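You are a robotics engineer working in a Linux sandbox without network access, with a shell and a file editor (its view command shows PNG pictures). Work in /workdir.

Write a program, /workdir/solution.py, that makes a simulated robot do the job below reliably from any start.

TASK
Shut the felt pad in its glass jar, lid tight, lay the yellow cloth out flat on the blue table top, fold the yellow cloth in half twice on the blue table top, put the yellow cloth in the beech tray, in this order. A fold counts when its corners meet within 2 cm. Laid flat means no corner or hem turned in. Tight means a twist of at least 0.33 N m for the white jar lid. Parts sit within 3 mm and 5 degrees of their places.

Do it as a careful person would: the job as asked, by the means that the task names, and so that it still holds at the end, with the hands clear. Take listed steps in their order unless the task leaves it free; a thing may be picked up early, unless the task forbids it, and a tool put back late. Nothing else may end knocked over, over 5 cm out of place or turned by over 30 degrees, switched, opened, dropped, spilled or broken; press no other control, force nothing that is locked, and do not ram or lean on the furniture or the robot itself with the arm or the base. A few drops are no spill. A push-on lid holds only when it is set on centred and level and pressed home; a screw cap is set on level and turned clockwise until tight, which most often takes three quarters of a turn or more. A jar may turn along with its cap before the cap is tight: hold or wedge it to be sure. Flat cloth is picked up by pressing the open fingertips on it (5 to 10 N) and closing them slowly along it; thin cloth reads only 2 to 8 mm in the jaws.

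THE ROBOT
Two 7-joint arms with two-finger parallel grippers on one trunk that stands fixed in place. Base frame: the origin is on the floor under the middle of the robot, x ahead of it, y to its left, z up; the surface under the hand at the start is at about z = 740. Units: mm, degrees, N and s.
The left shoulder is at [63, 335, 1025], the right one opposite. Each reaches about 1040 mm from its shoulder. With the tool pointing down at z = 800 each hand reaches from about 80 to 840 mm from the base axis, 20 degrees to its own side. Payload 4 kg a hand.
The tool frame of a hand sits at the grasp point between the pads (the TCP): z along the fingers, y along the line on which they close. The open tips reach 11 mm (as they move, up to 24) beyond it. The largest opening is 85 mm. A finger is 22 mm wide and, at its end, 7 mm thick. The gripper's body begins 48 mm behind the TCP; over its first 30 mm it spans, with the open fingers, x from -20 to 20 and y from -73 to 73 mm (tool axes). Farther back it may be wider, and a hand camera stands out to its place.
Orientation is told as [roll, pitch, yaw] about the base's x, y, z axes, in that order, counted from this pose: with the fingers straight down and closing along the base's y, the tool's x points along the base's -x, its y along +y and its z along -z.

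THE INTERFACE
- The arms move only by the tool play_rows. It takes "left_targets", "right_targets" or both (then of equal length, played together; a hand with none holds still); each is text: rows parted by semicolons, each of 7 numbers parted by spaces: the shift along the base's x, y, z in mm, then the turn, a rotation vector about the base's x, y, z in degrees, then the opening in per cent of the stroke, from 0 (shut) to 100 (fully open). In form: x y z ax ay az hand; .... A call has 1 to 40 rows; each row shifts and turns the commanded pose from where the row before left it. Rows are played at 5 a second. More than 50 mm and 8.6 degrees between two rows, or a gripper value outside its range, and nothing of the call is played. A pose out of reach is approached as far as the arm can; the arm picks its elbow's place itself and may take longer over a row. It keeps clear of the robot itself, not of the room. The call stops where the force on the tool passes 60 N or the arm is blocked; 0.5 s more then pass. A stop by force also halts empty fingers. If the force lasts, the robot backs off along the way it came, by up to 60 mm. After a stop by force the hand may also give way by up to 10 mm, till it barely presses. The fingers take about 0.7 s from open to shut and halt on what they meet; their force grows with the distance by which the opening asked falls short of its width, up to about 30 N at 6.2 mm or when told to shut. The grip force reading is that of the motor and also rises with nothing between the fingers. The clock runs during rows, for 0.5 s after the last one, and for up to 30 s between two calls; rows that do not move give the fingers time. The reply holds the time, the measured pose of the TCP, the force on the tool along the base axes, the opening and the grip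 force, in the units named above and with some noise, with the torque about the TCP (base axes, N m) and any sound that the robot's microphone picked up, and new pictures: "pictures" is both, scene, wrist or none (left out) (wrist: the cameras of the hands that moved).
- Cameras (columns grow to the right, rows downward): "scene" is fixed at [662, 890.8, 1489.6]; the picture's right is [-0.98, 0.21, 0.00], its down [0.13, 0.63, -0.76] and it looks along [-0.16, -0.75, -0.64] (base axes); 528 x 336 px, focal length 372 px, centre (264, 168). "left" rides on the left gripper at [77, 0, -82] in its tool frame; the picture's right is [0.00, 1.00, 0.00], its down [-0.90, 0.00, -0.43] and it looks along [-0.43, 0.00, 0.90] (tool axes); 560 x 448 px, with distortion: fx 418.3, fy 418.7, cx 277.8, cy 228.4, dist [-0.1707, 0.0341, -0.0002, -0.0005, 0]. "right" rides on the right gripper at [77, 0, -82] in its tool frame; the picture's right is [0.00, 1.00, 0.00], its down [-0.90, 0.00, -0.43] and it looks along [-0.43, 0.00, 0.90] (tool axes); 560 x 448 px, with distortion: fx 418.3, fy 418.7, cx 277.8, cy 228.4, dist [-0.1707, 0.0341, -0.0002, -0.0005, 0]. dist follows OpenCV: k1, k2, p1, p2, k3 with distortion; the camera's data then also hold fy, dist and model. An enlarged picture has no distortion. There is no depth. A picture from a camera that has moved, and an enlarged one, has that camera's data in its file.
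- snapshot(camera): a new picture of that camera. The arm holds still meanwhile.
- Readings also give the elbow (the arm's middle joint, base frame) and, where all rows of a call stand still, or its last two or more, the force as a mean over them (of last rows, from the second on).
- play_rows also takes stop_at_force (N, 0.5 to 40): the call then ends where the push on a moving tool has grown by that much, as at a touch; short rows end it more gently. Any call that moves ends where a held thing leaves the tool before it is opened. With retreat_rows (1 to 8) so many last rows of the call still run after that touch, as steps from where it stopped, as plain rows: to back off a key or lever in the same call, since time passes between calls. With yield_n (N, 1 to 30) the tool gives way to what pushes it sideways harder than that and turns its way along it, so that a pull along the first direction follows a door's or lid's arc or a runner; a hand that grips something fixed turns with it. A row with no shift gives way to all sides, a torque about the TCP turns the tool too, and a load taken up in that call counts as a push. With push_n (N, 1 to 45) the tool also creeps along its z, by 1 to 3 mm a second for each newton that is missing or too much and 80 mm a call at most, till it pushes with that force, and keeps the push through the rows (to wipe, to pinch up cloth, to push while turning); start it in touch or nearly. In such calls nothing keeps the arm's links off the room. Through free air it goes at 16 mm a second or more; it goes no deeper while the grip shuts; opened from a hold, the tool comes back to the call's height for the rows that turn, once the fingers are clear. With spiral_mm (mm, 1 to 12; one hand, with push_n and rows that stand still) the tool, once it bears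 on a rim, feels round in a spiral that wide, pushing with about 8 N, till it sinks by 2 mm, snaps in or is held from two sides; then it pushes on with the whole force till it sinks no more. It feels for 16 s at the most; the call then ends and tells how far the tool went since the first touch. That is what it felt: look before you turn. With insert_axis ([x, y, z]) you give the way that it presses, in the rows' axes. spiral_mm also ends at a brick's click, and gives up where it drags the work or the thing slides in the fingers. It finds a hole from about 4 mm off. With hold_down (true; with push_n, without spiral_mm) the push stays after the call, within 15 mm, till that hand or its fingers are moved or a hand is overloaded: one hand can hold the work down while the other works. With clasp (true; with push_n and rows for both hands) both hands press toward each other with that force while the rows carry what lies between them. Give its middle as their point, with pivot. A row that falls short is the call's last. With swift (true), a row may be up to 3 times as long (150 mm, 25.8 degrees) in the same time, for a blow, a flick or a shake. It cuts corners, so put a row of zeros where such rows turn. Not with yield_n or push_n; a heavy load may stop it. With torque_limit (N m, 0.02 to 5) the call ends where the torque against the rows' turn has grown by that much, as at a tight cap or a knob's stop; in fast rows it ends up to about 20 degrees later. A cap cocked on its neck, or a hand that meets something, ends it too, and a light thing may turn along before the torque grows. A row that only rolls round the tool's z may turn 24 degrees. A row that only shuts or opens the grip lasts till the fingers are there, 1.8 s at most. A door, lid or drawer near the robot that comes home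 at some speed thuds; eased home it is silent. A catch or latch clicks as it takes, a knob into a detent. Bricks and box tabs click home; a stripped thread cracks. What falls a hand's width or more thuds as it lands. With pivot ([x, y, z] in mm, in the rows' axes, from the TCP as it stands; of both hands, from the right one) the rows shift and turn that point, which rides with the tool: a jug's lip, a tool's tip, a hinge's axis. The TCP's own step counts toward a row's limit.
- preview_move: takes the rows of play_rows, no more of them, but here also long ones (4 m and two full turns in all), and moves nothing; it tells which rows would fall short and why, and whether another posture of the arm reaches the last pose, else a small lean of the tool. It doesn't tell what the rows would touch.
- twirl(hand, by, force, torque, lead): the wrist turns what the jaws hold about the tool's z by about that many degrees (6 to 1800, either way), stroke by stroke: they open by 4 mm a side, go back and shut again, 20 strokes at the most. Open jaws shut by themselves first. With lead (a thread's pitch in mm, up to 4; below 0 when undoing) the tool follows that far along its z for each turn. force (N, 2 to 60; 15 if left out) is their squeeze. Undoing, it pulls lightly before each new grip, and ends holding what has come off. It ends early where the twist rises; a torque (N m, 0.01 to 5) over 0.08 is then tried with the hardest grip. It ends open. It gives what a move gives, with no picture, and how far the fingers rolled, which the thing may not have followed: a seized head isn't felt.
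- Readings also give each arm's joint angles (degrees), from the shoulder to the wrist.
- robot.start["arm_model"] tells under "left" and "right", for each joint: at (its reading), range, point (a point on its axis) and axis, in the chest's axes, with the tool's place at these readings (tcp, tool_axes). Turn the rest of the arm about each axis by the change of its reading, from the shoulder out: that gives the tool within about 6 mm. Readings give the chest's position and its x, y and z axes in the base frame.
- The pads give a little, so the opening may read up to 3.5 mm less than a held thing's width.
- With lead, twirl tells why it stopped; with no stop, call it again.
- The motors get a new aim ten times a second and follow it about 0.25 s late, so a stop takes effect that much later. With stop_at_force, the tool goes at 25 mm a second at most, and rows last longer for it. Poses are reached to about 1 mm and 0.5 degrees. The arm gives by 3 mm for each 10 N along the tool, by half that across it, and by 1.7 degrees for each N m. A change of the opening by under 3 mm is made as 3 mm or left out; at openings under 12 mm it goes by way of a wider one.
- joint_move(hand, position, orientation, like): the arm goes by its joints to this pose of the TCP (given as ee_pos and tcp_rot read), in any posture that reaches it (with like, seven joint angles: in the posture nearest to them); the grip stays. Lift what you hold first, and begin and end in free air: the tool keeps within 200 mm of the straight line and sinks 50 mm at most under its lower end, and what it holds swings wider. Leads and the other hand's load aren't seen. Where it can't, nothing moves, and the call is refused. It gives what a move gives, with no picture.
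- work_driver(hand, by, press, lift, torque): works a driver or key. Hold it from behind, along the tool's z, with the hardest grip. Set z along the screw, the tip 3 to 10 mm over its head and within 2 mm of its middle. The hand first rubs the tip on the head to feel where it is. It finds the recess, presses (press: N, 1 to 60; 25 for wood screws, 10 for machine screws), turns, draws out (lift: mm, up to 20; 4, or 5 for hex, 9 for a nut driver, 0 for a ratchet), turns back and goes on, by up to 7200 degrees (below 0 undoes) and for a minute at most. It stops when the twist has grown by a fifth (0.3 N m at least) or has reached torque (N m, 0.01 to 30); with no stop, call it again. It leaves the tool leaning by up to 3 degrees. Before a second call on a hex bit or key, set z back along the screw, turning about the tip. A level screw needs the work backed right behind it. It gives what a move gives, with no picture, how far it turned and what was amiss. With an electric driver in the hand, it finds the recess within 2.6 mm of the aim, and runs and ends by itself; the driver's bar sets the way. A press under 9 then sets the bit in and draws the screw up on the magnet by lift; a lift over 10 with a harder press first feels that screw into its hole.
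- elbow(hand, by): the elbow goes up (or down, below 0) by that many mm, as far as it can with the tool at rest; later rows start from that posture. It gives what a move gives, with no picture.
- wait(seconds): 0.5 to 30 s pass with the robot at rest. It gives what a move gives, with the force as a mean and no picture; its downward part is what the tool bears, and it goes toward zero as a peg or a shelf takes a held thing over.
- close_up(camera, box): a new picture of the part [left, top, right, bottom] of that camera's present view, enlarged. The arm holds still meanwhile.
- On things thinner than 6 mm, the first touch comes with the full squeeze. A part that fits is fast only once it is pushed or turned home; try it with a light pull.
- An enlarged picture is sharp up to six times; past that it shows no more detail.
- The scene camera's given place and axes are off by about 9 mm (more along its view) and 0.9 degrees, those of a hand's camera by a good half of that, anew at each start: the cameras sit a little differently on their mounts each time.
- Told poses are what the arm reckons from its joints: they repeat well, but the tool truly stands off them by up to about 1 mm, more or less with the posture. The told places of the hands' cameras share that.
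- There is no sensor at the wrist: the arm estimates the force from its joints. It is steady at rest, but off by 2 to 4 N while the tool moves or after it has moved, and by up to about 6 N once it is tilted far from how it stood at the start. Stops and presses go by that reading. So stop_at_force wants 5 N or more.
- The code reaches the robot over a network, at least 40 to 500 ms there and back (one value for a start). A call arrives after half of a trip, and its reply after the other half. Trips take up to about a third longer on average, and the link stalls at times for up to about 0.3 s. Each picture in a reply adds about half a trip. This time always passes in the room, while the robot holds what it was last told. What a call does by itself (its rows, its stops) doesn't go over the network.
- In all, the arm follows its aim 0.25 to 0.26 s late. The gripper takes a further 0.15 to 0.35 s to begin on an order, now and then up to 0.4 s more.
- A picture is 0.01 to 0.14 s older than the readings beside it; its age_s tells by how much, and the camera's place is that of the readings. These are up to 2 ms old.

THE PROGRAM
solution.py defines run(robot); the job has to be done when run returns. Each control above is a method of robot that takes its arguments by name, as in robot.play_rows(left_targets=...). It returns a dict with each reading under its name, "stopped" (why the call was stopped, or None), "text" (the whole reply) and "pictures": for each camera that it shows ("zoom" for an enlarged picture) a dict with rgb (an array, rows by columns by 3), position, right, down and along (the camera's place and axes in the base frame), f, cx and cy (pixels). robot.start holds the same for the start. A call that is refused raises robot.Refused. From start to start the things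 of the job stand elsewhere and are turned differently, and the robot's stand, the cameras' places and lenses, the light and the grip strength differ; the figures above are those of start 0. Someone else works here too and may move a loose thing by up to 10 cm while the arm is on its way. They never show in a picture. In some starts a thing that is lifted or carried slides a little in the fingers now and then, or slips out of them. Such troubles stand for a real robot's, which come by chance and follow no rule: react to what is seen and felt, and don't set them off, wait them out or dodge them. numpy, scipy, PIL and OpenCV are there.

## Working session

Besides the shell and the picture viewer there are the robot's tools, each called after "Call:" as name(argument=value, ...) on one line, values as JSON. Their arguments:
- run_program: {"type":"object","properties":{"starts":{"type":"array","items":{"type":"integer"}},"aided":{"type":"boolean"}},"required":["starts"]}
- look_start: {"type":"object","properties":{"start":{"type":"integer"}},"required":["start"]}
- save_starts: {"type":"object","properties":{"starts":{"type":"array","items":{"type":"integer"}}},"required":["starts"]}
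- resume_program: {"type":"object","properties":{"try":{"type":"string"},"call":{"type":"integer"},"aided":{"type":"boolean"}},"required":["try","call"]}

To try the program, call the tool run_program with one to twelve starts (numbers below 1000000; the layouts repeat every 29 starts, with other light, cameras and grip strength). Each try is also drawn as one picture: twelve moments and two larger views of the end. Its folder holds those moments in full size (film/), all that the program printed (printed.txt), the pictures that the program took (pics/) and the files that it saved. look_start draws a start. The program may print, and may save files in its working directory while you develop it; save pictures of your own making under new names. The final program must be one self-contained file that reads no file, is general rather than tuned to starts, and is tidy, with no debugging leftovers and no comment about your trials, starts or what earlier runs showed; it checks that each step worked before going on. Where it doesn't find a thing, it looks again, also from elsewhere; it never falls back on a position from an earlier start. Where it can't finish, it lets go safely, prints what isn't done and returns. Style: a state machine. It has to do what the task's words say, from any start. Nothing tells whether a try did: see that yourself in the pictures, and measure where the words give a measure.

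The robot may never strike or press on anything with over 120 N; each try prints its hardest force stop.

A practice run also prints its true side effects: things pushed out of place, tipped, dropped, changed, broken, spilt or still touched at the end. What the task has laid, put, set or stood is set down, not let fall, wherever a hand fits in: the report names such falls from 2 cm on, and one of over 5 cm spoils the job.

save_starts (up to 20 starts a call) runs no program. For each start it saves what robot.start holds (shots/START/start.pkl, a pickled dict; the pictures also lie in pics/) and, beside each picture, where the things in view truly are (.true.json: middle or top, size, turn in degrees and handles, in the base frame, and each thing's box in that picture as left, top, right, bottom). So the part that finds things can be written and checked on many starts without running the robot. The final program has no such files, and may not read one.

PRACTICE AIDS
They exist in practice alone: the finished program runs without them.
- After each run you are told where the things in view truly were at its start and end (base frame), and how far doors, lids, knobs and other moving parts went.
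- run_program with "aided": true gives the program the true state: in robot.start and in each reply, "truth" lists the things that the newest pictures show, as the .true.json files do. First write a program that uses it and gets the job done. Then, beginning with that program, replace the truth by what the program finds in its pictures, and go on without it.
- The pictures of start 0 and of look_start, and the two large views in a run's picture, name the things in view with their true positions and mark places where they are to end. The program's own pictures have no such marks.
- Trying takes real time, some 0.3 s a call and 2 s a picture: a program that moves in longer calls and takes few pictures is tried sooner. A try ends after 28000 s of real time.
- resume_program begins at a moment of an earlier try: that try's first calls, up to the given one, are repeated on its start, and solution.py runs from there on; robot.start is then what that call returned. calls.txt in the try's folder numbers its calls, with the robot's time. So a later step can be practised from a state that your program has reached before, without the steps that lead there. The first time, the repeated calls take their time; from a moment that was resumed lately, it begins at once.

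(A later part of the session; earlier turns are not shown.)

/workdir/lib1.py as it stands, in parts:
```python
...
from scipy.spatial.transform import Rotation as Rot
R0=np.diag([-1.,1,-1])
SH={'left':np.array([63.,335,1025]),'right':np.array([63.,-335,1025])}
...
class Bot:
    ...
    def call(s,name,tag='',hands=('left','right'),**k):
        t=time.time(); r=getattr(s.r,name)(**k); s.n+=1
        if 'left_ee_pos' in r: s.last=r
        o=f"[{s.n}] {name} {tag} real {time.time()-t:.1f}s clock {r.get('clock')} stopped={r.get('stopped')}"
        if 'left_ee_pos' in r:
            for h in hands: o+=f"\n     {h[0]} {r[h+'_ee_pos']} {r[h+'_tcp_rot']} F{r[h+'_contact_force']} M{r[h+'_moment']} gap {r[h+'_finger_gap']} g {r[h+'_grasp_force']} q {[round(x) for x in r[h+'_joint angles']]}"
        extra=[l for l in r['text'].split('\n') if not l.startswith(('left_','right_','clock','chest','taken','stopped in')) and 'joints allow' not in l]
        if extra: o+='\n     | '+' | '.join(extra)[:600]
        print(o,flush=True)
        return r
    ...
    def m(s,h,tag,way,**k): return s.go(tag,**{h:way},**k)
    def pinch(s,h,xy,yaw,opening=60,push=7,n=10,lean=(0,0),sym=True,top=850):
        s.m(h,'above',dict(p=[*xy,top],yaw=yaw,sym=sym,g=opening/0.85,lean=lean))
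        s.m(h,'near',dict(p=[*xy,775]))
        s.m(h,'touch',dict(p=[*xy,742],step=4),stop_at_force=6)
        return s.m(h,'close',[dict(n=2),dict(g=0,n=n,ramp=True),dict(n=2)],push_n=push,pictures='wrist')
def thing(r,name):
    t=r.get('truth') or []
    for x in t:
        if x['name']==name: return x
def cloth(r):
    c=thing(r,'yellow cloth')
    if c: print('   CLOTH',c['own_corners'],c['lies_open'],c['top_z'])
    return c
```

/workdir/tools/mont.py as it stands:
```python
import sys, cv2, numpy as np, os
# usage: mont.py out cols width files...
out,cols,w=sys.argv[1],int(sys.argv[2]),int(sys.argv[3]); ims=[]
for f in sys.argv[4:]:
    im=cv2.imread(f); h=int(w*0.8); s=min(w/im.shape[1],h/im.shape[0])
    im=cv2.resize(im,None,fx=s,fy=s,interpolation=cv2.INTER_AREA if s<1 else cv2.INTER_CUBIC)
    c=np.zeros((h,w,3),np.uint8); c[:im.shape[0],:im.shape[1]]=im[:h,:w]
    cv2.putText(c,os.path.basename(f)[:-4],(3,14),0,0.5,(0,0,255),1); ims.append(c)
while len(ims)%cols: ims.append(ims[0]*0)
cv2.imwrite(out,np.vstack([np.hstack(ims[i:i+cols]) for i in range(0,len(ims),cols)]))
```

View /workdir/out/m.png

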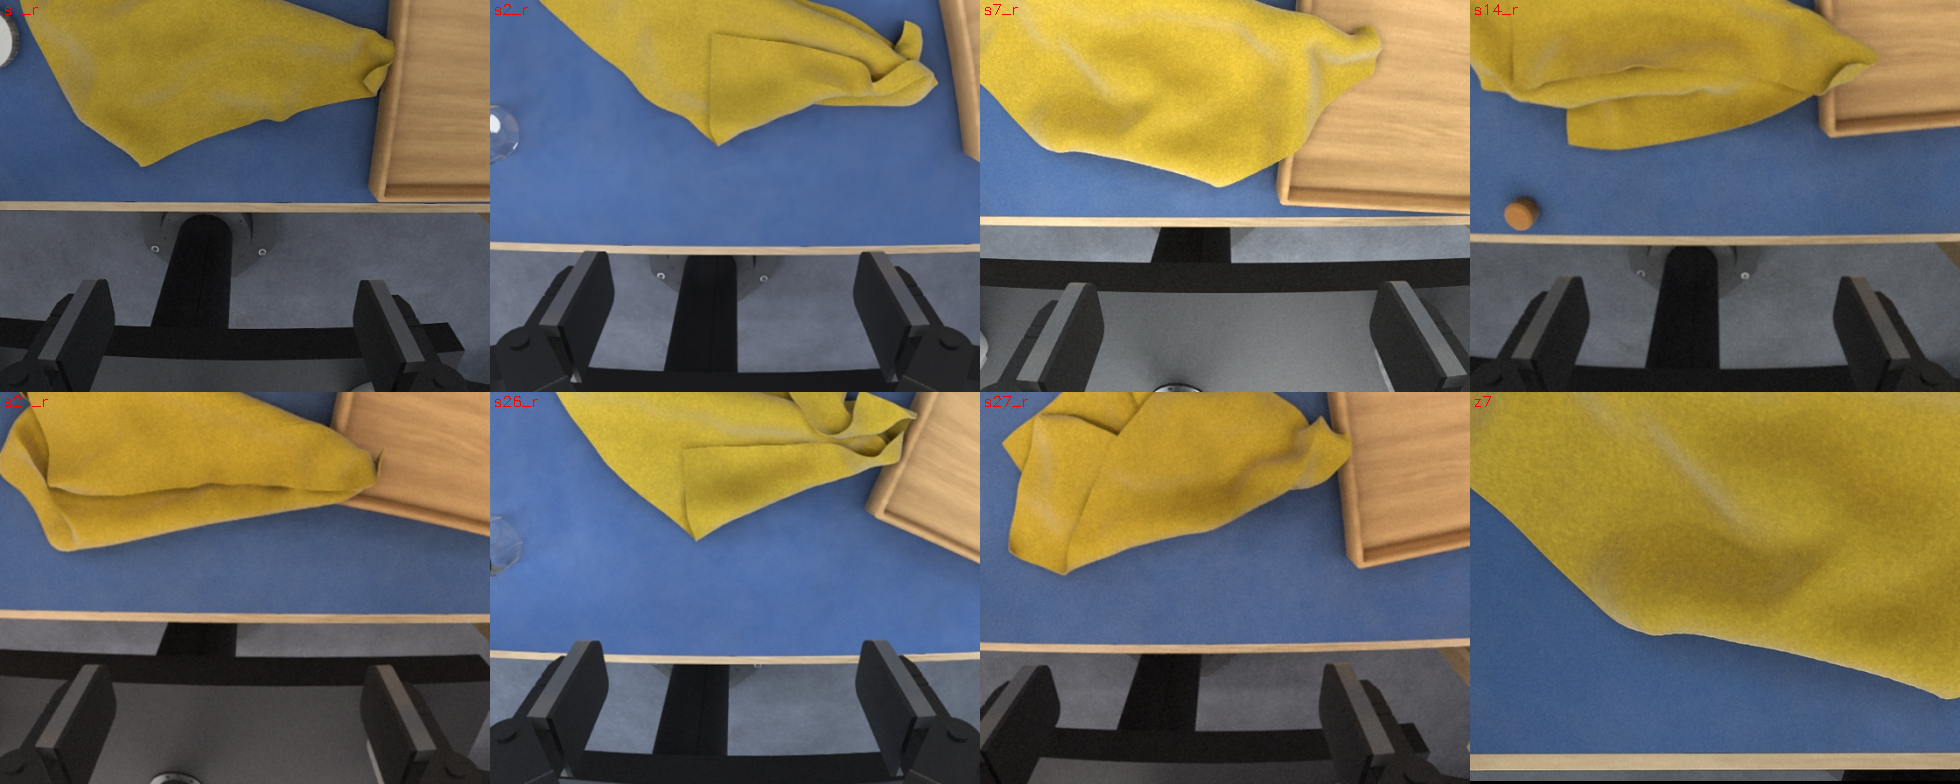

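```bash
cd /workdir; python3 - <<'E'
s=open('lib1.py').read()
s=s.replace("R0=np.diag","LOG=open('log.txt','w')\ndef log(*a): print(*a,file=LOG,flush=True)\nR0=np.diag",1).replace("print(o,flush=True)","log(o)").replace("print('   CLOTH'","log('   CLOTH'")
open('lib1.py','w').write(s)
E
cat > exp.py <<'E'
def run(robot):
    b=Bot(robot)
    r=b.m('right','away',dict(p=[500,-200,1020]),pictures='scene'); c=cloth(r)
    # left arm: fresh posture
    b.call('joint_move',hand='left',position=[520,330,1020],orientation=[0,0,180],like=[0,35,0,70,0,75,0])
    r=b.m('left','look',dict(p=[700,150,1000],lean='auto',yaw=180),pictures='wrist'); c=cloth(r)
    b.pinch('left',[700,140],90,opening=36,n=6,lean=(0,0))
    b.m('left','lift',dict(d=[0,60,60]),pictures='both')
    b.pinch('right',[600,52],-50,opening=36,n=6,lean=(0,0))
    r=b.m('right','lift',dict(d=[0,-30,60]),pictures='both');cloth(r)
E
cat lib1.py exp.py > solution.py; python3 tools/mont.py out/m.png 2 560 $(ls runs/005_start14/pics/*.png | tail -5 | head -4)
```

```text
(no output)
```

Call:
resume_program(try="005_start14", call=9, aided=true)

```text
start 14: the program ran to its end; ended at 85 s after 13 calls; force stops 0; side effects: buff cloth is still touched; picture: runs/006_start14/film.png
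truly, at the start (base frame, mm): glass jar middle [724.0, 261.0, 770.0], turned 117.0 degrees; felt pad middle [502.0, 148.0, 752.0], turned -169.0 degrees; white jar lid middle [620.0, 305.0, 747.0], turned 122.0 degrees; yellow cloth middle [693.0, 32.0, 761.0], its own corners [[663.0, 40.0, 741.0], [612.0, -66.0, 741.0], [771.0, 5.0, 741.0], [724.0, 128.0, 741.0]], 26% lying open; blue table top top [700.0, 10.0, 740.0], turned 90.0 degrees; cloth tray top [737.0, -285.0, 746.0], turned -83.0 degrees; beech tray middle [737.0, -285.0, 757.0], turned -83.0 degrees
truly, at the end (base frame, mm): glass jar middle [724.0, 261.0, 770.0], turned 117.0 degrees; felt pad middle [502.0, 148.0, 752.0], turned -169.0 degrees; white jar lid middle [620.0, 305.0, 747.0], turned 122.0 degrees; yellow cloth middle [685.0, 52.0, 755.0], its own corners [[644.0, 163.0, 775.0], [683.0, -122.0, 784.0], [584.0, 73.0, 796.0], [693.0, 242.0, 744.0]], 44% lying open; blue table top top [700.0, 10.0, 740.0], turned 90.0 degrees; cloth tray top [737.0, -285.0, 746.0], turned -83.0 degrees; beech tray middle [737.0, -285.0, 757.0], turned -83.0 degrees
```

```bash
cd /workdir; cat runs/006_start14/log.txt | cut -c1-260; python3 tools/mont.py out/m.png 4 450 $(ls runs/006_start14/pics/*.png | tail -8)
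```

```text
[1] play_rows away (4 rows) real 1.8s clock 44.6 stopped=None
     r [501.2, -199.4, 1020.4] [0.2, 0.0, 180.0] F[-1.3, -0.1, -0.7] M[-0.15, -0.16, -0.07] gap 85.2 g 0.1 q [23, 22, 10, 84, -4, 74, -13]
   CLOTH [[640.0, 116.0, 774.0], [663.0, -174.0, 810.0], [581.0, 79.0, 750.0], [704.0, 175.0, 741.0]] 0.45 810.0
[2] joint_move  real 5.3s clock 55.0 stopped=None
     l [520.4, 330.3, 1019.8] [-0.1, -0.1, -180.0] F[-1.7, -0.1, 0.5] M[-0.07, -0.31, 0.08] gap 85.2 g 0.1 q [-9, 23, -13, 83, 5, 75, -4]
     r [501.3, -199.4, 1020.4] [0.2, 0.1, 180.0] F[-1.7, 0.2, 1.0] M[-0.07, -0.31, -0.08] gap 85.2 g 0.0 q [23, 22, 10, 84, -4, 74, -13]
[3] play_rows look (6 rows) real 2.0s clock 57.3 stopped=None
     l [699.5, 149.2, 1000.6] [0.5, 1.8, -179.9] F[-0.7, 1.7, 0.2] M[-0.33, -0.16, 0.01] gap 85.2 g 0.1 q [14, 55, -10, 28, 8, 96, -18]
   CLOTH [[640.0, 116.0, 774.0], [663.0, -174.0, 810.0], [581.0, 79.0, 750.0], [704.0, 175.0, 741.0]] 0.45 810.0
[4] play_rows above (13 rows) real 2.0s clock 61.1 stopped=None
     l [699.5, 140.3, 849.5] [0.3, 0.4, 89.9] F[-0.3, -0.1, -0.4] M[-0.05, 0.05, 0.09] gap 36.7 g 0.0 q [8, 62, -26, 44, 22, 78, 64]
[5] play_rows near (2 rows) real 1.7s clock 62.5 stopped=None
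     l [699.7, 140.2, 774.4] [0.3, 0.3, 89.9] F[-0.8, -0.9, -0.1] M[0.06, -0.04, -0.04] gap 36.7 g 0.0 q [8, 67, -24, 48, 23, 69, 63]
[6] play_rows touch (9 rows) real 4.0s clock 64.5 stopped=stopped in row 5 (left hand): the force on the tool changed by as much as was asked; the commanded pose now lies on the row's line, as far along as the tool got
     l [700.6, 140.1, 765.5] [0.2, 0.3, 89.9] F[-1.3, 0.8, 1.4] M[-0.15, -0.16, -0.05] gap 36.7 g 0.2 q [8, 67, -24, 48, 23, 68, 63]
[7] play_rows close (10 rows) real 10.9s clock 69.1 stopped=None
     l [701.3, 140.1, 766.4] [-0.1, 0.1, 89.7] F[-2.6, -0.6, 7.3] M[0.17, -0.15, -0.05] gap 0.0 g 28.0 q [8, 67, -24, 48, 24, 68, 63]
[8] play_rows lift (2 rows) real 4.6s clock 70.8 stopped=None
     l [698.9, 200.0, 820.0] [-0.1, 0.3, 89.7] F[-0.1, 0.6, -1.2] M[-0.25, 0.04, -0.07] gap 0.0 g 27.7 q [2, 61, -25, 52, 23, 70, 68]
[9] play_rows above (8 rows) real 2.9s clock 74.6 stopped=None
     r [598.7, 51.1, 851.0] [0.0, -0.2, 130.1] F[-2.3, -0.3, -1.3] M[-0.02, -0.25, -0.04] gap 36.0 g 0.1 q [41, 58, 18, 48, -16, 75, -78]
[10] play_rows near (2 rows) real 3.0s clock 76.7 stopped=None
     r [599.9, 52.9, 773.6] [0.0, -0.2, 130.2] F[-1.4, -0.4, 0.2] M[0.16, -0.27, -0.03] gap 36.0 g 0.0 q [41, 64, 17, 52, -16, 66, -77]
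[11] play_rows touch (8 rows) real 5.0s clock 78.9 stopped=stopped in row 5 (right hand): the force on the tool changed by as much as was asked; the commanded pose now lies on the row's line, as far along as the tool got
     r [600.2, 52.1, 765.3] [0.0, -0.2, 130.2] F[-1.6, -0.6, 0.9] M[0.25, -0.31, -0.04] gap 36.4 g 0.3 q [41, 64, 16, 52, -16, 66, -77]
[12] play_rows close (10 rows) real 10.5s clock 82.9 stopped=None
     r [601.6, 53.1, 766.1] [-0.2, -0.3, 129.8] F[-4.4, -1.2, 7.0] M[0.19, -0.44, -0.11] gap 2.0 g 40.1 q [41, 64, 16, 52, -17, 66, -77]
[13] play_rows lift (2 rows) real 5.4s clock 84.7 stopped=None
     r [600.4, 21.0, 819.1] [0.2, -0.1, 129.8] F[-2.5, 0.2, -0.5] M[-0.07, -0.34, -0.07] gap 2.0 g 40.0 q [40, 58, 17, 56, -15, 68, -75]
   CLOTH [[644.0, 163.0, 775.0], [683.0, -122.0, 784.0], [584.0, 73.0, 796.0], [693.0, 242.0, 744.0]] 0.44 806.0
```

View /workdir/out/m.png

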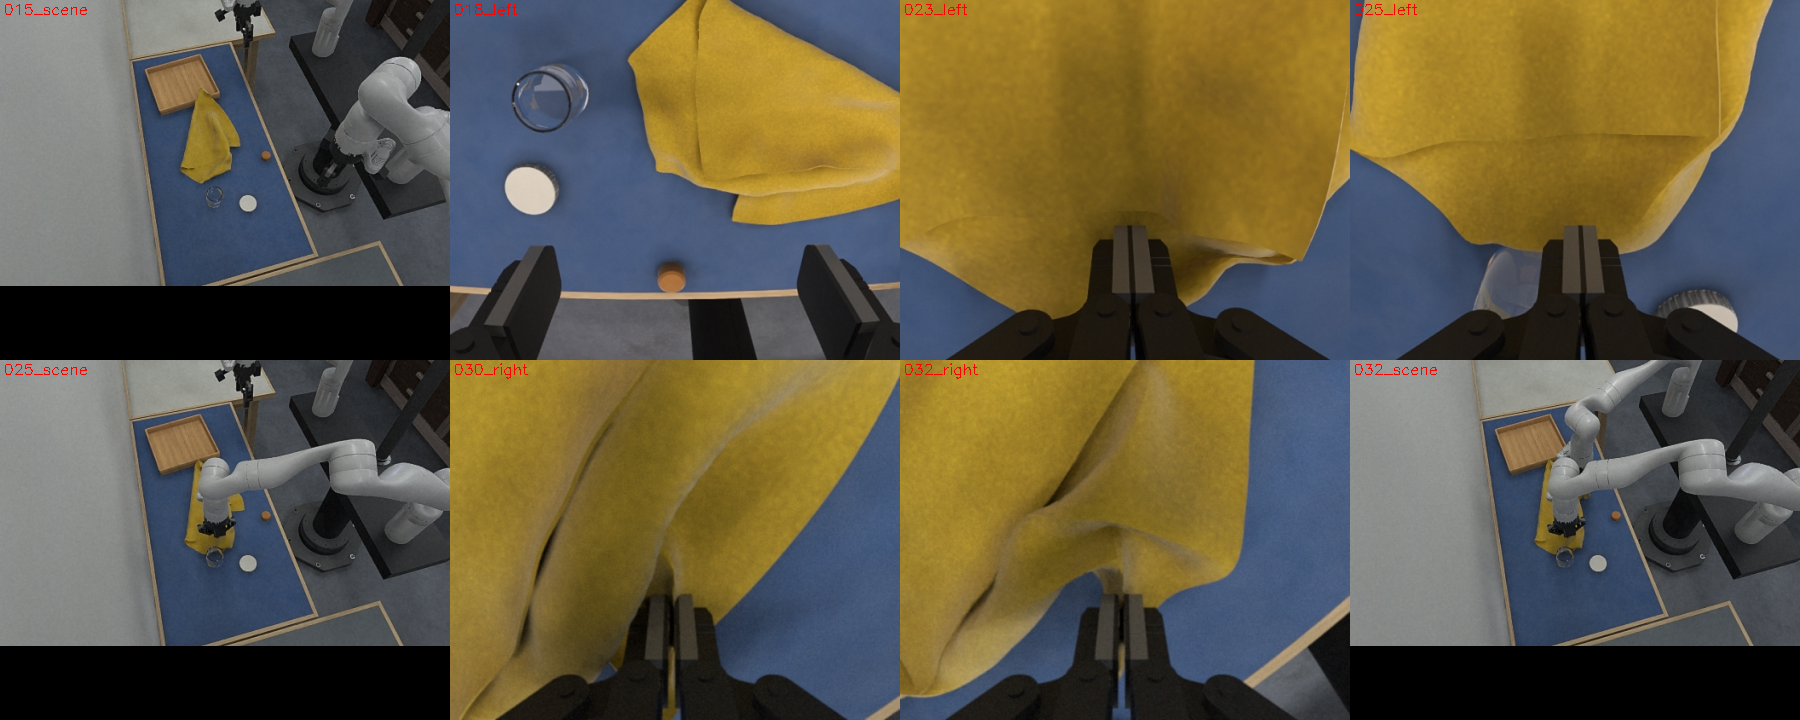

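```bash
cd /workdir; cat > exp.py <<'E'
def show(r):
    for n in('glass jar','felt pad','white jar lid'):
        t=thing(r,n)
        if t: log('   T',n,t['centre'],t['yaw'],t['tilt'],t['foot_top_z'])
def run(robot):
    b=Bot(robot); h='left'
    J,P,L=[np.array(thing(robot.start,n)['centre']) for n in('glass jar','felt pad','white jar lid')]
    b.call('joint_move',hand='left',position=[520,330,1020],orientation=[0,0,180],like=[0,35,0,70,0,75,0])
    b.m(h,'jarlook',dict(p=[J[0]-40,J[1],900],yaw=180),pictures='wrist')
    b.call('close_up',camera=h,box=[180,60,380,260])
    b.m(h,'pad',[dict(p=[*P[:2],850],g=60),dict(p=[*P[:2],779]),dict(n=2)],pictures='wrist')
    b.m(h,'grip',[dict(g=33,n=5)],pictures='wrist')
    r=b.m(h,'carry',[dict(d=[0,0,55]),dict(p=[*J[:2],834]),dict(n=2)],pictures='wrist'); show(r)
    r=b.m(h,'lower',[dict(p=[*J[:2],780],step=4)],stop_at_force=6,pictures='wrist'); show(r)
    r=b.m(h,'open',[dict(g=50,n=4),dict(d=[0,0,80])],pictures='wrist'); show(r)
    b.m(h,'lid',[dict(p=[*L[:2],850],g=95,yaw=180+100),dict(p=[*L[:2],763]),dict(n=2)],pictures='wrist')
    b.m(h,'grip',[dict(g=0,n=6)],pictures='wrist')
    r=b.m(h,'carry',[dict(d=[0,0,75]),dict(p=[*J[:2],836]),dict(n=2)],pictures='wrist'); show(r)
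    r=b.m(h,'lower',[dict(p=[*J[:2],800],step=3)],stop_at_force=6,pictures='wrist'); show(r)
    for i in range(3):
        r=b.m(h,'turn',[dict(dyaw=-80)],push_n=15,pictures='wrist'); show(r)
    r=b.m(h,'back',[dict(g=95,n=4),dict(dyaw=240),dict(g=0,n=6)],pictures='wrist'); show(r)
    for i in range(3):
        r=b.m(h,'turn',[dict(dyaw=-80)],push_n=35,torque_limit=0.6,pictures='wrist'); show(r)
        if r['stopped']: break
    r=b.m(h,'move',[dict(d=[0,0,15]),dict(p=[740,450,825],lean='auto'),dict(lean=(0,0),n=3)],pictures='wrist'); show(r)
    r=b.m(h,'down',[dict(d=[0,0,-30],step=3)],stop_at_force=6)
    r=b.m(h,'open',[dict(g=100,n=4),dict(d=[0,0,100])],pictures='both'); show(r)
E
cat lib1.py exp.py > solution.py
```

```text
(no output)
```

Call:
run_program(starts=[0], aided=true)

```text
start 0: the program ran to its end; ended at 82 s after 23 calls; force stops 0; side effects: none; picture: runs/007_start0/film.png
truly, at the start (base frame, mm): glass jar middle [453.0, 191.0, 770.0], turned -68.0 degrees; felt pad middle [549.0, 279.0, 752.0], turned -8.0 degrees; white jar lid middle [563.0, 424.0, 747.0], turned -176.0 degrees; yellow cloth middle [593.0, 35.0, 763.0], its own corners [[574.0, 23.0, 741.0], [547.0, -93.0, 741.0], [671.0, 83.0, 741.0], [580.0, 193.0, 741.0]], 27% lying open; cloth tray top [573.0, -310.0, 746.0], turned -62.0 degrees; beech tray middle [573.0, -310.0, 757.0], turned -62.0 degrees
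truly, at the end (base frame, mm): glass jar middle [401.0, 255.0, 768.0], turned 127.0 degrees; felt pad middle [454.0, 181.0, 752.0], turned 81.0 degrees; white jar lid middle [725.0, 450.0, 747.0], turned 65.0 degrees; yellow cloth middle [593.0, 35.0, 763.0], its own corners [[574.0, 23.0, 741.0], [547.0, -93.0, 741.0], [671.0, 83.0, 741.0], [580.0, 193.0, 741.0]], 27% lying open; cloth tray top [573.0, -310.0, 746.0], turned -62.0 degrees; beech tray middle [573.0, -310.0, 757.0], turned -62.0 degrees
```

```bash
cd /workdir; cat runs/007_start0/log.txt | cut -c1-200 | sed 's/ q \[.*//'; python3 tools/mont.py out/m.png 6 330 $(ls runs/007_start0/pics/*.png | grep -v /000)
```

```text
[1] joint_move  real 6.9s clock 8.3 stopped=None
     l [519.8, 330.0, 1019.7] [-0.2, -0.1, -179.8] F[3.5, 2.0, 0.1] M[-0.3, 0.39, 0.08] gap 85.1 g 0.1
     r [521.8, -150.3, 1031.0] [0.1, 0.0, 0.1] F[-0.3, -0.8, -0.5] M[0.15, -0.09, -0.04] gap 85.1 g 0.1
[2] play_rows jarlook (5 rows) real 2.4s clock 10.9 stopped=None
     l [413.7, 190.7, 901.1] [-0.1, 0.0, 180.0] F[1.6, 1.7, -0.3] M[-0.23, 0.21, -0.04] gap 85.1 g 0.1
[3] close_up  real 0.8s clock None stopped=None
     | 2.15 times; it has an f, cx and cy of its own
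[4] play_rows pad (8 rows) real 2.2s clock 13.9 stopped=None
     l [548.4, 279.8, 778.7] [-0.1, 0.0, 179.9] F[2.4, 1.6, 0.3] M[-0.25, 0.26, 0.05] gap 51.2 g 0.1
[5] play_rows grip (5 rows) real 2.5s clock 16.5 stopped=None
     l [548.4, 279.7, 779.1] [0.0, 0.0, 179.9] F[2.6, 1.6, 0.6] M[-0.24, 0.29, 0.02] gap 32.6 g 17.5
[6] play_rows carry (7 rows) real 2.6s clock 18.8 stopped=None
     l [453.6, 190.9, 834.1] [-0.1, 0.0, 179.9] F[0.3, 0.6, 0.9] M[-0.09, -0.09, -0.01] gap 32.6 g 17.2
   T glass jar [420.0, 162.0, 770.0] -78.0 0 [740.0, 800.0]
   T felt pad [454.0, 191.0, 807.0] -8.0 1 [795.0, 819.0]
   T white jar lid [563.0, 424.0, 747.0] -176.0 0 [740.0, 754.0]
[7] play_rows lower (14 rows) real 2.4s clock 20.8 stopped=stopped in row 5 (left hand): the force on the tool changed by as much as was asked; the commanded pose now lies on the row's line, as far al
     l [453.7, 190.8, 823.2] [-0.1, 0.0, 179.9] F[2.0, 0.4, 1.1] M[-0.12, 0.27, 0.02] gap 32.6 g 17.1
   T glass jar [420.0, 162.0, 770.0] -78.0 0 [740.0, 800.0]
   T felt pad [454.0, 191.0, 796.0] -8.0 1 [784.0, 809.0]
   T white jar lid [563.0, 424.0, 747.0] -176.0 0 [740.0, 754.0]
[8] play_rows open (6 rows) real 2.0s clock 23.2 stopped=None
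     l [453.2, 190.5, 903.2] [0.0, 0.1, 179.9] F[0.4, 1.7, -1.0] M[-0.28, -0.07, -0.07] gap 43.2 g 0.0
   T glass jar [420.0, 162.0, 770.0] -78.0 0 [740.0, 800.0]
   T felt pad [457.0, 192.0, 752.0] -11.0 0 [740.0, 764.0]
   T white jar lid [563.0, 424.0, 747.0] -176.0 0 [740.0, 754.0]
[9] play_rows lid (18 rows) real 3.4s clock 27.8 stopped=None
     l [562.2, 424.7, 762.5] [-0.1, -0.2, -80.2] F[2.4, 2.3, 0.2] M[-0.33, 0.31, 0.05] gap 81.3 g 0.0
[10] play_rows grip (6 rows) real 3.5s clock 30.5 stopped=None
     l [562.3, 424.7, 762.9] [-0.1, -0.2, -80.2] F[2.4, 2.4, 0.2] M[-0.35, 0.3, 0.06] gap 58.2 g 30.4
[11] play_rows carry (10 rows) real 3.4s clock 33.7 stopped=None
     l [453.5, 190.2, 836.2] [-0.1, -0.1, -80.2] F[1.1, 0.5, -0.8] M[-0.11, 0.06, 0.06] gap 58.2 g 29.5
   T glass jar [420.0, 162.0, 770.0] -78.0 0 [740.0, 800.0]
   T felt pad [457.0, 192.0, 752.0] -11.0 0 [740.0, 764.0]
   T white jar lid [454.0, 189.0, 820.0] -176.0 0 [813.0, 827.0]
[12] play_rows lower (13 rows) real 2.9s clock 36.0 stopped=stopped in row 6 (left hand): the force on the tool changed by as much as was asked; the commanded pose now lies on the row's line, as far a
     l [453.5, 191.1, 823.1] [-0.1, -0.1, -80.2] F[2.5, 2.9, 0.5] M[-0.46, 0.14, 0.14] gap 58.2 g 29.6
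   T glass jar [420.0, 162.0, 770.0] -78.0 0 [740.0, 800.0]
   T felt pad [457.0, 192.0, 752.0] -11.0 0 [740.0, 764.0]
   T white jar lid [454.0, 190.0, 807.0] -176.0 0 [800.0, 814.0]
[13] play_rows turn (11 rows) real 5.5s clock 39.2 stopped=None
     l [456.4, 189.8, 809.5] [0.2, -0.1, -159.9] F[2.5, 1.0, 5.8] M[-0.05, 0.14, 0.12] gap 58.2 g 29.1
   T glass jar [407.0, 196.0, 780.0] -140.0 41 [736.0, 824.0]
   T felt pad [457.0, 192.0, 752.0] -11.0 0 [740.0, 764.0]
   T white jar lid [456.0, 189.0, 794.0] 101.0 48 [767.0, 822.0]
[14] play_rows turn (11 rows) real 6.7s clock 42.5 stopped=None
     l [455.1, 189.9, 788.5] [0.1, 0.3, 119.8] F[1.7, 1.3, 9.5] M[-0.45, 0.21, 0.11] gap 58.2 g 29.4
   T glass jar [420.0, 228.0, 767.0] 117.0 93 [731.0, 803.0]
   T felt pad [452.0, 190.0, 758.0] -15.0 62 [733.0, 784.0]
   T white jar lid [455.0, 190.0, 773.0] 22.0 36 [750.0, 797.0]
[15] play_rows turn (11 rows) real 5.3s clock 45.8 stopped=None
     l [451.2, 190.0, 786.1] [0.0, 0.4, 39.8] F[-4.0, 2.4, 12.2] M[-0.2, 0.35, 0.15] gap 58.2 g 29.4
   T glass jar [401.0, 255.0, 768.0] 127.0 93 [731.0, 805.0]
   T felt pad [452.0, 198.0, 757.0] -50.0 37 [734.0, 781.0]
   T white jar lid [452.0, 190.0, 771.0] -58.0 36 [747.0, 794.0]
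[16] play_rows back (43 rows) real 9.6s clock 58.2 stopped=None
     l [452.7, 191.2, 780.9] [-0.8, -0.7, -80.0] F[1.1, 2.7, 2.0] M[-0.4, -0.06, -0.02] gap 58.2 g 29.8
[17] play_rows back (43 rows) real 2.3s clock 59.6 stopped=None
     l [452.7, 191.1, 780.9] [-0.8, -0.7, -80.0] F[1.1, 2.5, 1.9] M[-0.4, -0.02, -0.03] gap 58.2 g 29.2
   T glass jar [401.0, 255.0, 768.0] 127.0 93 [731.0, 805.0]
   T felt pad [452.0, 208.0, 752.0] -59.0 0 [740.0, 764.0]
   T white jar lid [452.0, 194.0, 761.0] -62.0 31 [737.0, 785.0]
[18] play_rows turn (12 rows) real 7.4s clock 64.7 stopped=None
     l [464.9, 189.2, 778.9] [2.3, 1.0, -159.4] F[9.2, 4.1, 32.8] M[-0.43, -0.08, 0.27] gap 58.2 g 29.7
   T glass jar [401.0, 255.0, 768.0] 127.0 93 [731.0, 805.0]
   T felt pad [480.0, 198.0, 753.0] -128.0 8 [738.0, 768.0]
   T white jar lid [469.0, 189.0, 759.0] -140.0 28 [738.0, 781.0]
[19] play_rows turn (11 rows) real 7.3s clock 69.1 stopped=None
     l [464.5, 180.4, 778.3] [-2.8, 3.2, 120.2] F[8.2, -6.4, 36.6] M[-1.0, 0.11, 0.33] gap 58.2 g 30.4
   T glass jar [401.0, 255.0, 768.0] 127.0 93 [731.0, 805.0]
   T felt pad [480.0, 169.0, 753.0] 152.0 8 [738.0, 768.0]
   T white jar lid [467.0, 176.0, 760.0] 138.0 28 [736.0, 783.0]
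[20] play_rows turn (11 rows) real 5.1s clock 72.3 stopped=None
     l [458.5, 185.2, 768.1] [-4.6, -4.9, 40.6] F[4.0, -1.4, 28.9] M[-0.62, 0.39, 0.29] gap 57.9 g 28.4
   T glass jar [401.0, 255.0, 768.0] 127.0 93 [731.0, 805.0]
   T felt pad [452.0, 167.0, 752.0] 76.0 0 [740.0, 764.0]
   T white jar lid [455.0, 181.0, 759.0] 70.0 27 [737.0, 781.0]
[21] play_rows move (13 rows) real 5.1s clock 76.0 stopped=None
     l [734.5, 455.3, 810.1] [1.8, -0.1, 39.7] F[-0.3, 1.2, -0.3] M[-0.3, -0.07, -0.01] gap 57.9 g 29.2
   T glass jar [401.0, 255.0, 768.0] 127.0 93 [731.0, 805.0]
   T felt pad [454.0, 181.0, 752.0] 81.0 0 [740.0, 764.0]
   T white jar lid [730.0, 451.0, 802.0] 73.0 31 [775.0, 828.0]
[22] play_rows down (10 rows) real 3.5s clock 79.0 stopped=None
     l [734.2, 454.8, 779.9] [1.8, 0.0, 39.7] F[0.8, 3.3, 1.9] M[-0.51, 0.0, 0.09] gap 57.9 g 28.5
[23] play_rows open (7 rows) real 2.8s clock 81.8 stopped=None
     l [734.9, 454.7, 880.5] [1.7, -0.1, 39.7] F[1.6, 2.5, -1.2] M[-0.41, 0.16, 0.12] gap 85.1 g 0.0
   T glass jar [401.0, 255.0, 768.0] 127.0 93 [731.0, 805.0]
   T felt pad [454.0, 181.0, 752.0] 81.0 0 [740.0, 764.0]
   T white jar lid [725.0, 450.0, 747.0] 65.0 0 [740.0, 754.0]
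```

View /workdir/out/m.png

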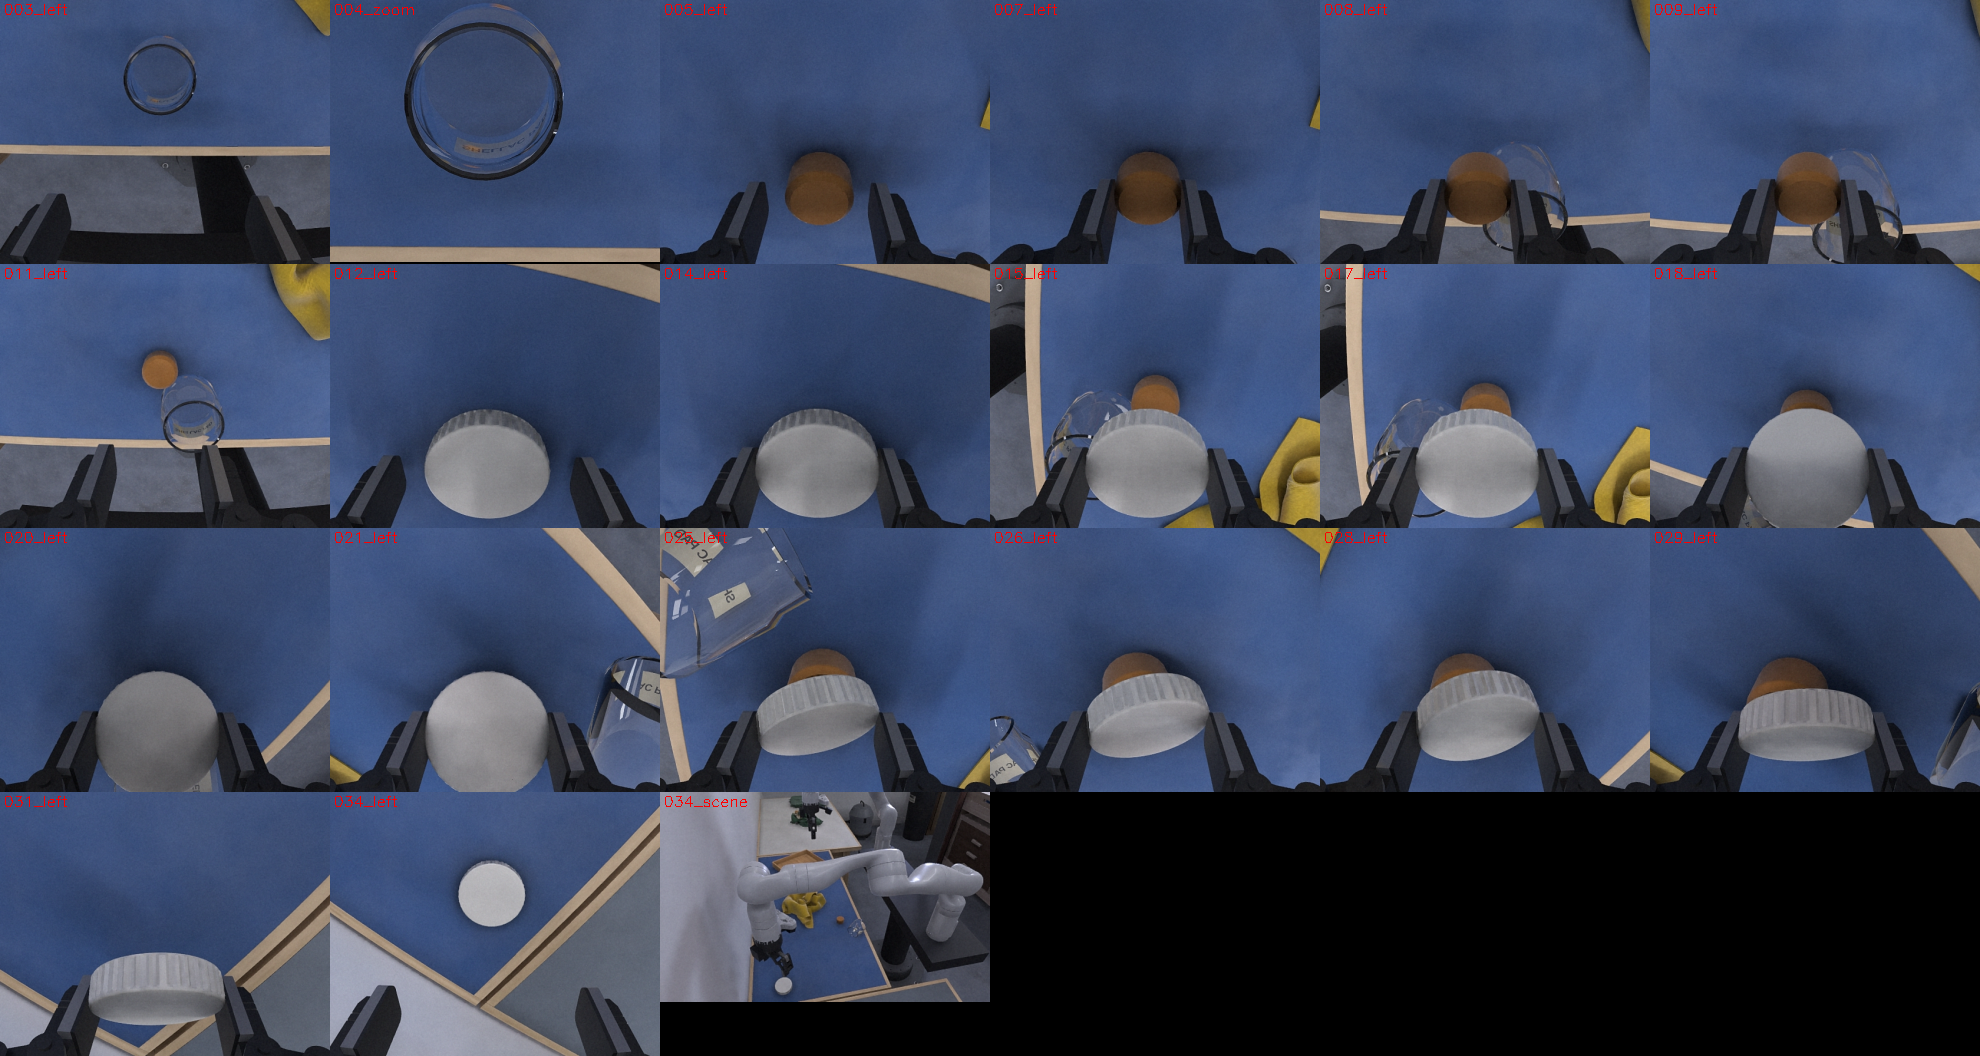

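```bash
cd /workdir; sed -i 's/dict(d=\[0,0,55\]),dict(p=\[\*J\[:2\],834\])/dict(d=[0,0,80]),dict(n=1),dict(p=[*J[:2],859]),dict(p=[*J[:2],845])/; s/dict(d=\[0,0,75\]),dict(p=\[\*J\[:2\],836\])/dict(d=[0,0,80]),dict(n=1),dict(p=[*J[:2],843]),dict(p=[*J[:2],833])/' exp.py; cat lib1.py exp.py > solution.py
```

```text
(no output)
```

Call:
run_program(starts=[0,17], aided=true)

```text
start 0: the program ran to its end; ended at 77 s after 22 calls; force stops 0; side effects: none; picture: runs/008_start0/film.png
truly, at the start (base frame, mm): glass jar middle [453.0, 191.0, 770.0], turned -68.0 degrees; felt pad middle [549.0, 279.0, 752.0], turned -8.0 degrees; white jar lid middle [563.0, 424.0, 747.0], turned -176.0 degrees; yellow cloth middle [593.0, 35.0, 763.0], its own corners [[574.0, 23.0, 741.0], [547.0, -93.0, 741.0], [671.0, 83.0, 741.0], [580.0, 193.0, 741.0]], 27% lying open; cloth tray top [573.0, -310.0, 746.0], turned -62.0 degrees; beech tray middle [573.0, -310.0, 757.0], turned -62.0 degrees
truly, at the end (base frame, mm): glass jar middle [735.0, 454.0, 770.0], turned 59.0 degrees; white jar lid middle [735.0, 454.0, 799.0], turned 149.0 degrees; yellow cloth middle [593.0, 35.0, 763.0], its own corners [[574.0, 23.0, 741.0], [547.0, -93.0, 741.0], [671.0, 83.0, 741.0], [580.0, 193.0, 741.0]], 27% lying open; cloth tray top [573.0, -310.0, 746.0], turned -62.0 degrees; beech tray middle [573.0, -310.0, 757.0], turned -62.0 degrees

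start 17: the program ran to its end; ended at 69 s after 22 calls; force stops 0; side effects: none; picture: runs/008_start17/film.png
truly, at the start (base frame, mm): glass jar middle [546.0, 285.0, 770.0], turned 61.0 degrees; felt pad middle [584.0, 205.0, 752.0], turned -140.0 degrees; white jar lid middle [523.0, 412.0, 747.0], turned 25.0 degrees; yellow cloth middle [585.0, 68.0, 762.0], its own corners [[578.0, 81.0, 741.0], [504.0, 5.0, 741.0], [662.0, 23.0, 741.0], [656.0, 194.0, 741.0]], 22% lying open; blue table top top [650.0, 10.0, 740.0], turned 90.0 degrees; cloth tray top [622.0, -207.0, 746.0], turned -78.0 degrees; beech tray middle [622.0, -207.0, 757.0], turned -78.0 degrees
truly, at the end (base frame, mm): glass jar middle [735.0, 453.0, 770.0], turned 43.0 degrees; felt pad middle [736.0, 449.0, 758.0], turned -159.0 degrees; white jar lid middle [735.0, 453.0, 796.0], turned 30.0 degrees; yellow cloth middle [585.0, 68.0, 762.0], its own corners [[578.0, 81.0, 741.0], [504.0, 5.0, 741.0], [662.0, 23.0, 741.0], [656.0, 194.0, 741.0]], 22% lying open; blue table top top [650.0, 10.0, 740.0], turned 90.0 degrees; cloth tray top [622.0, -207.0, 746.0], turned -78.0 degrees; beech tray middle [622.0, -207.0, 757.0], turned -78.0 degrees
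```

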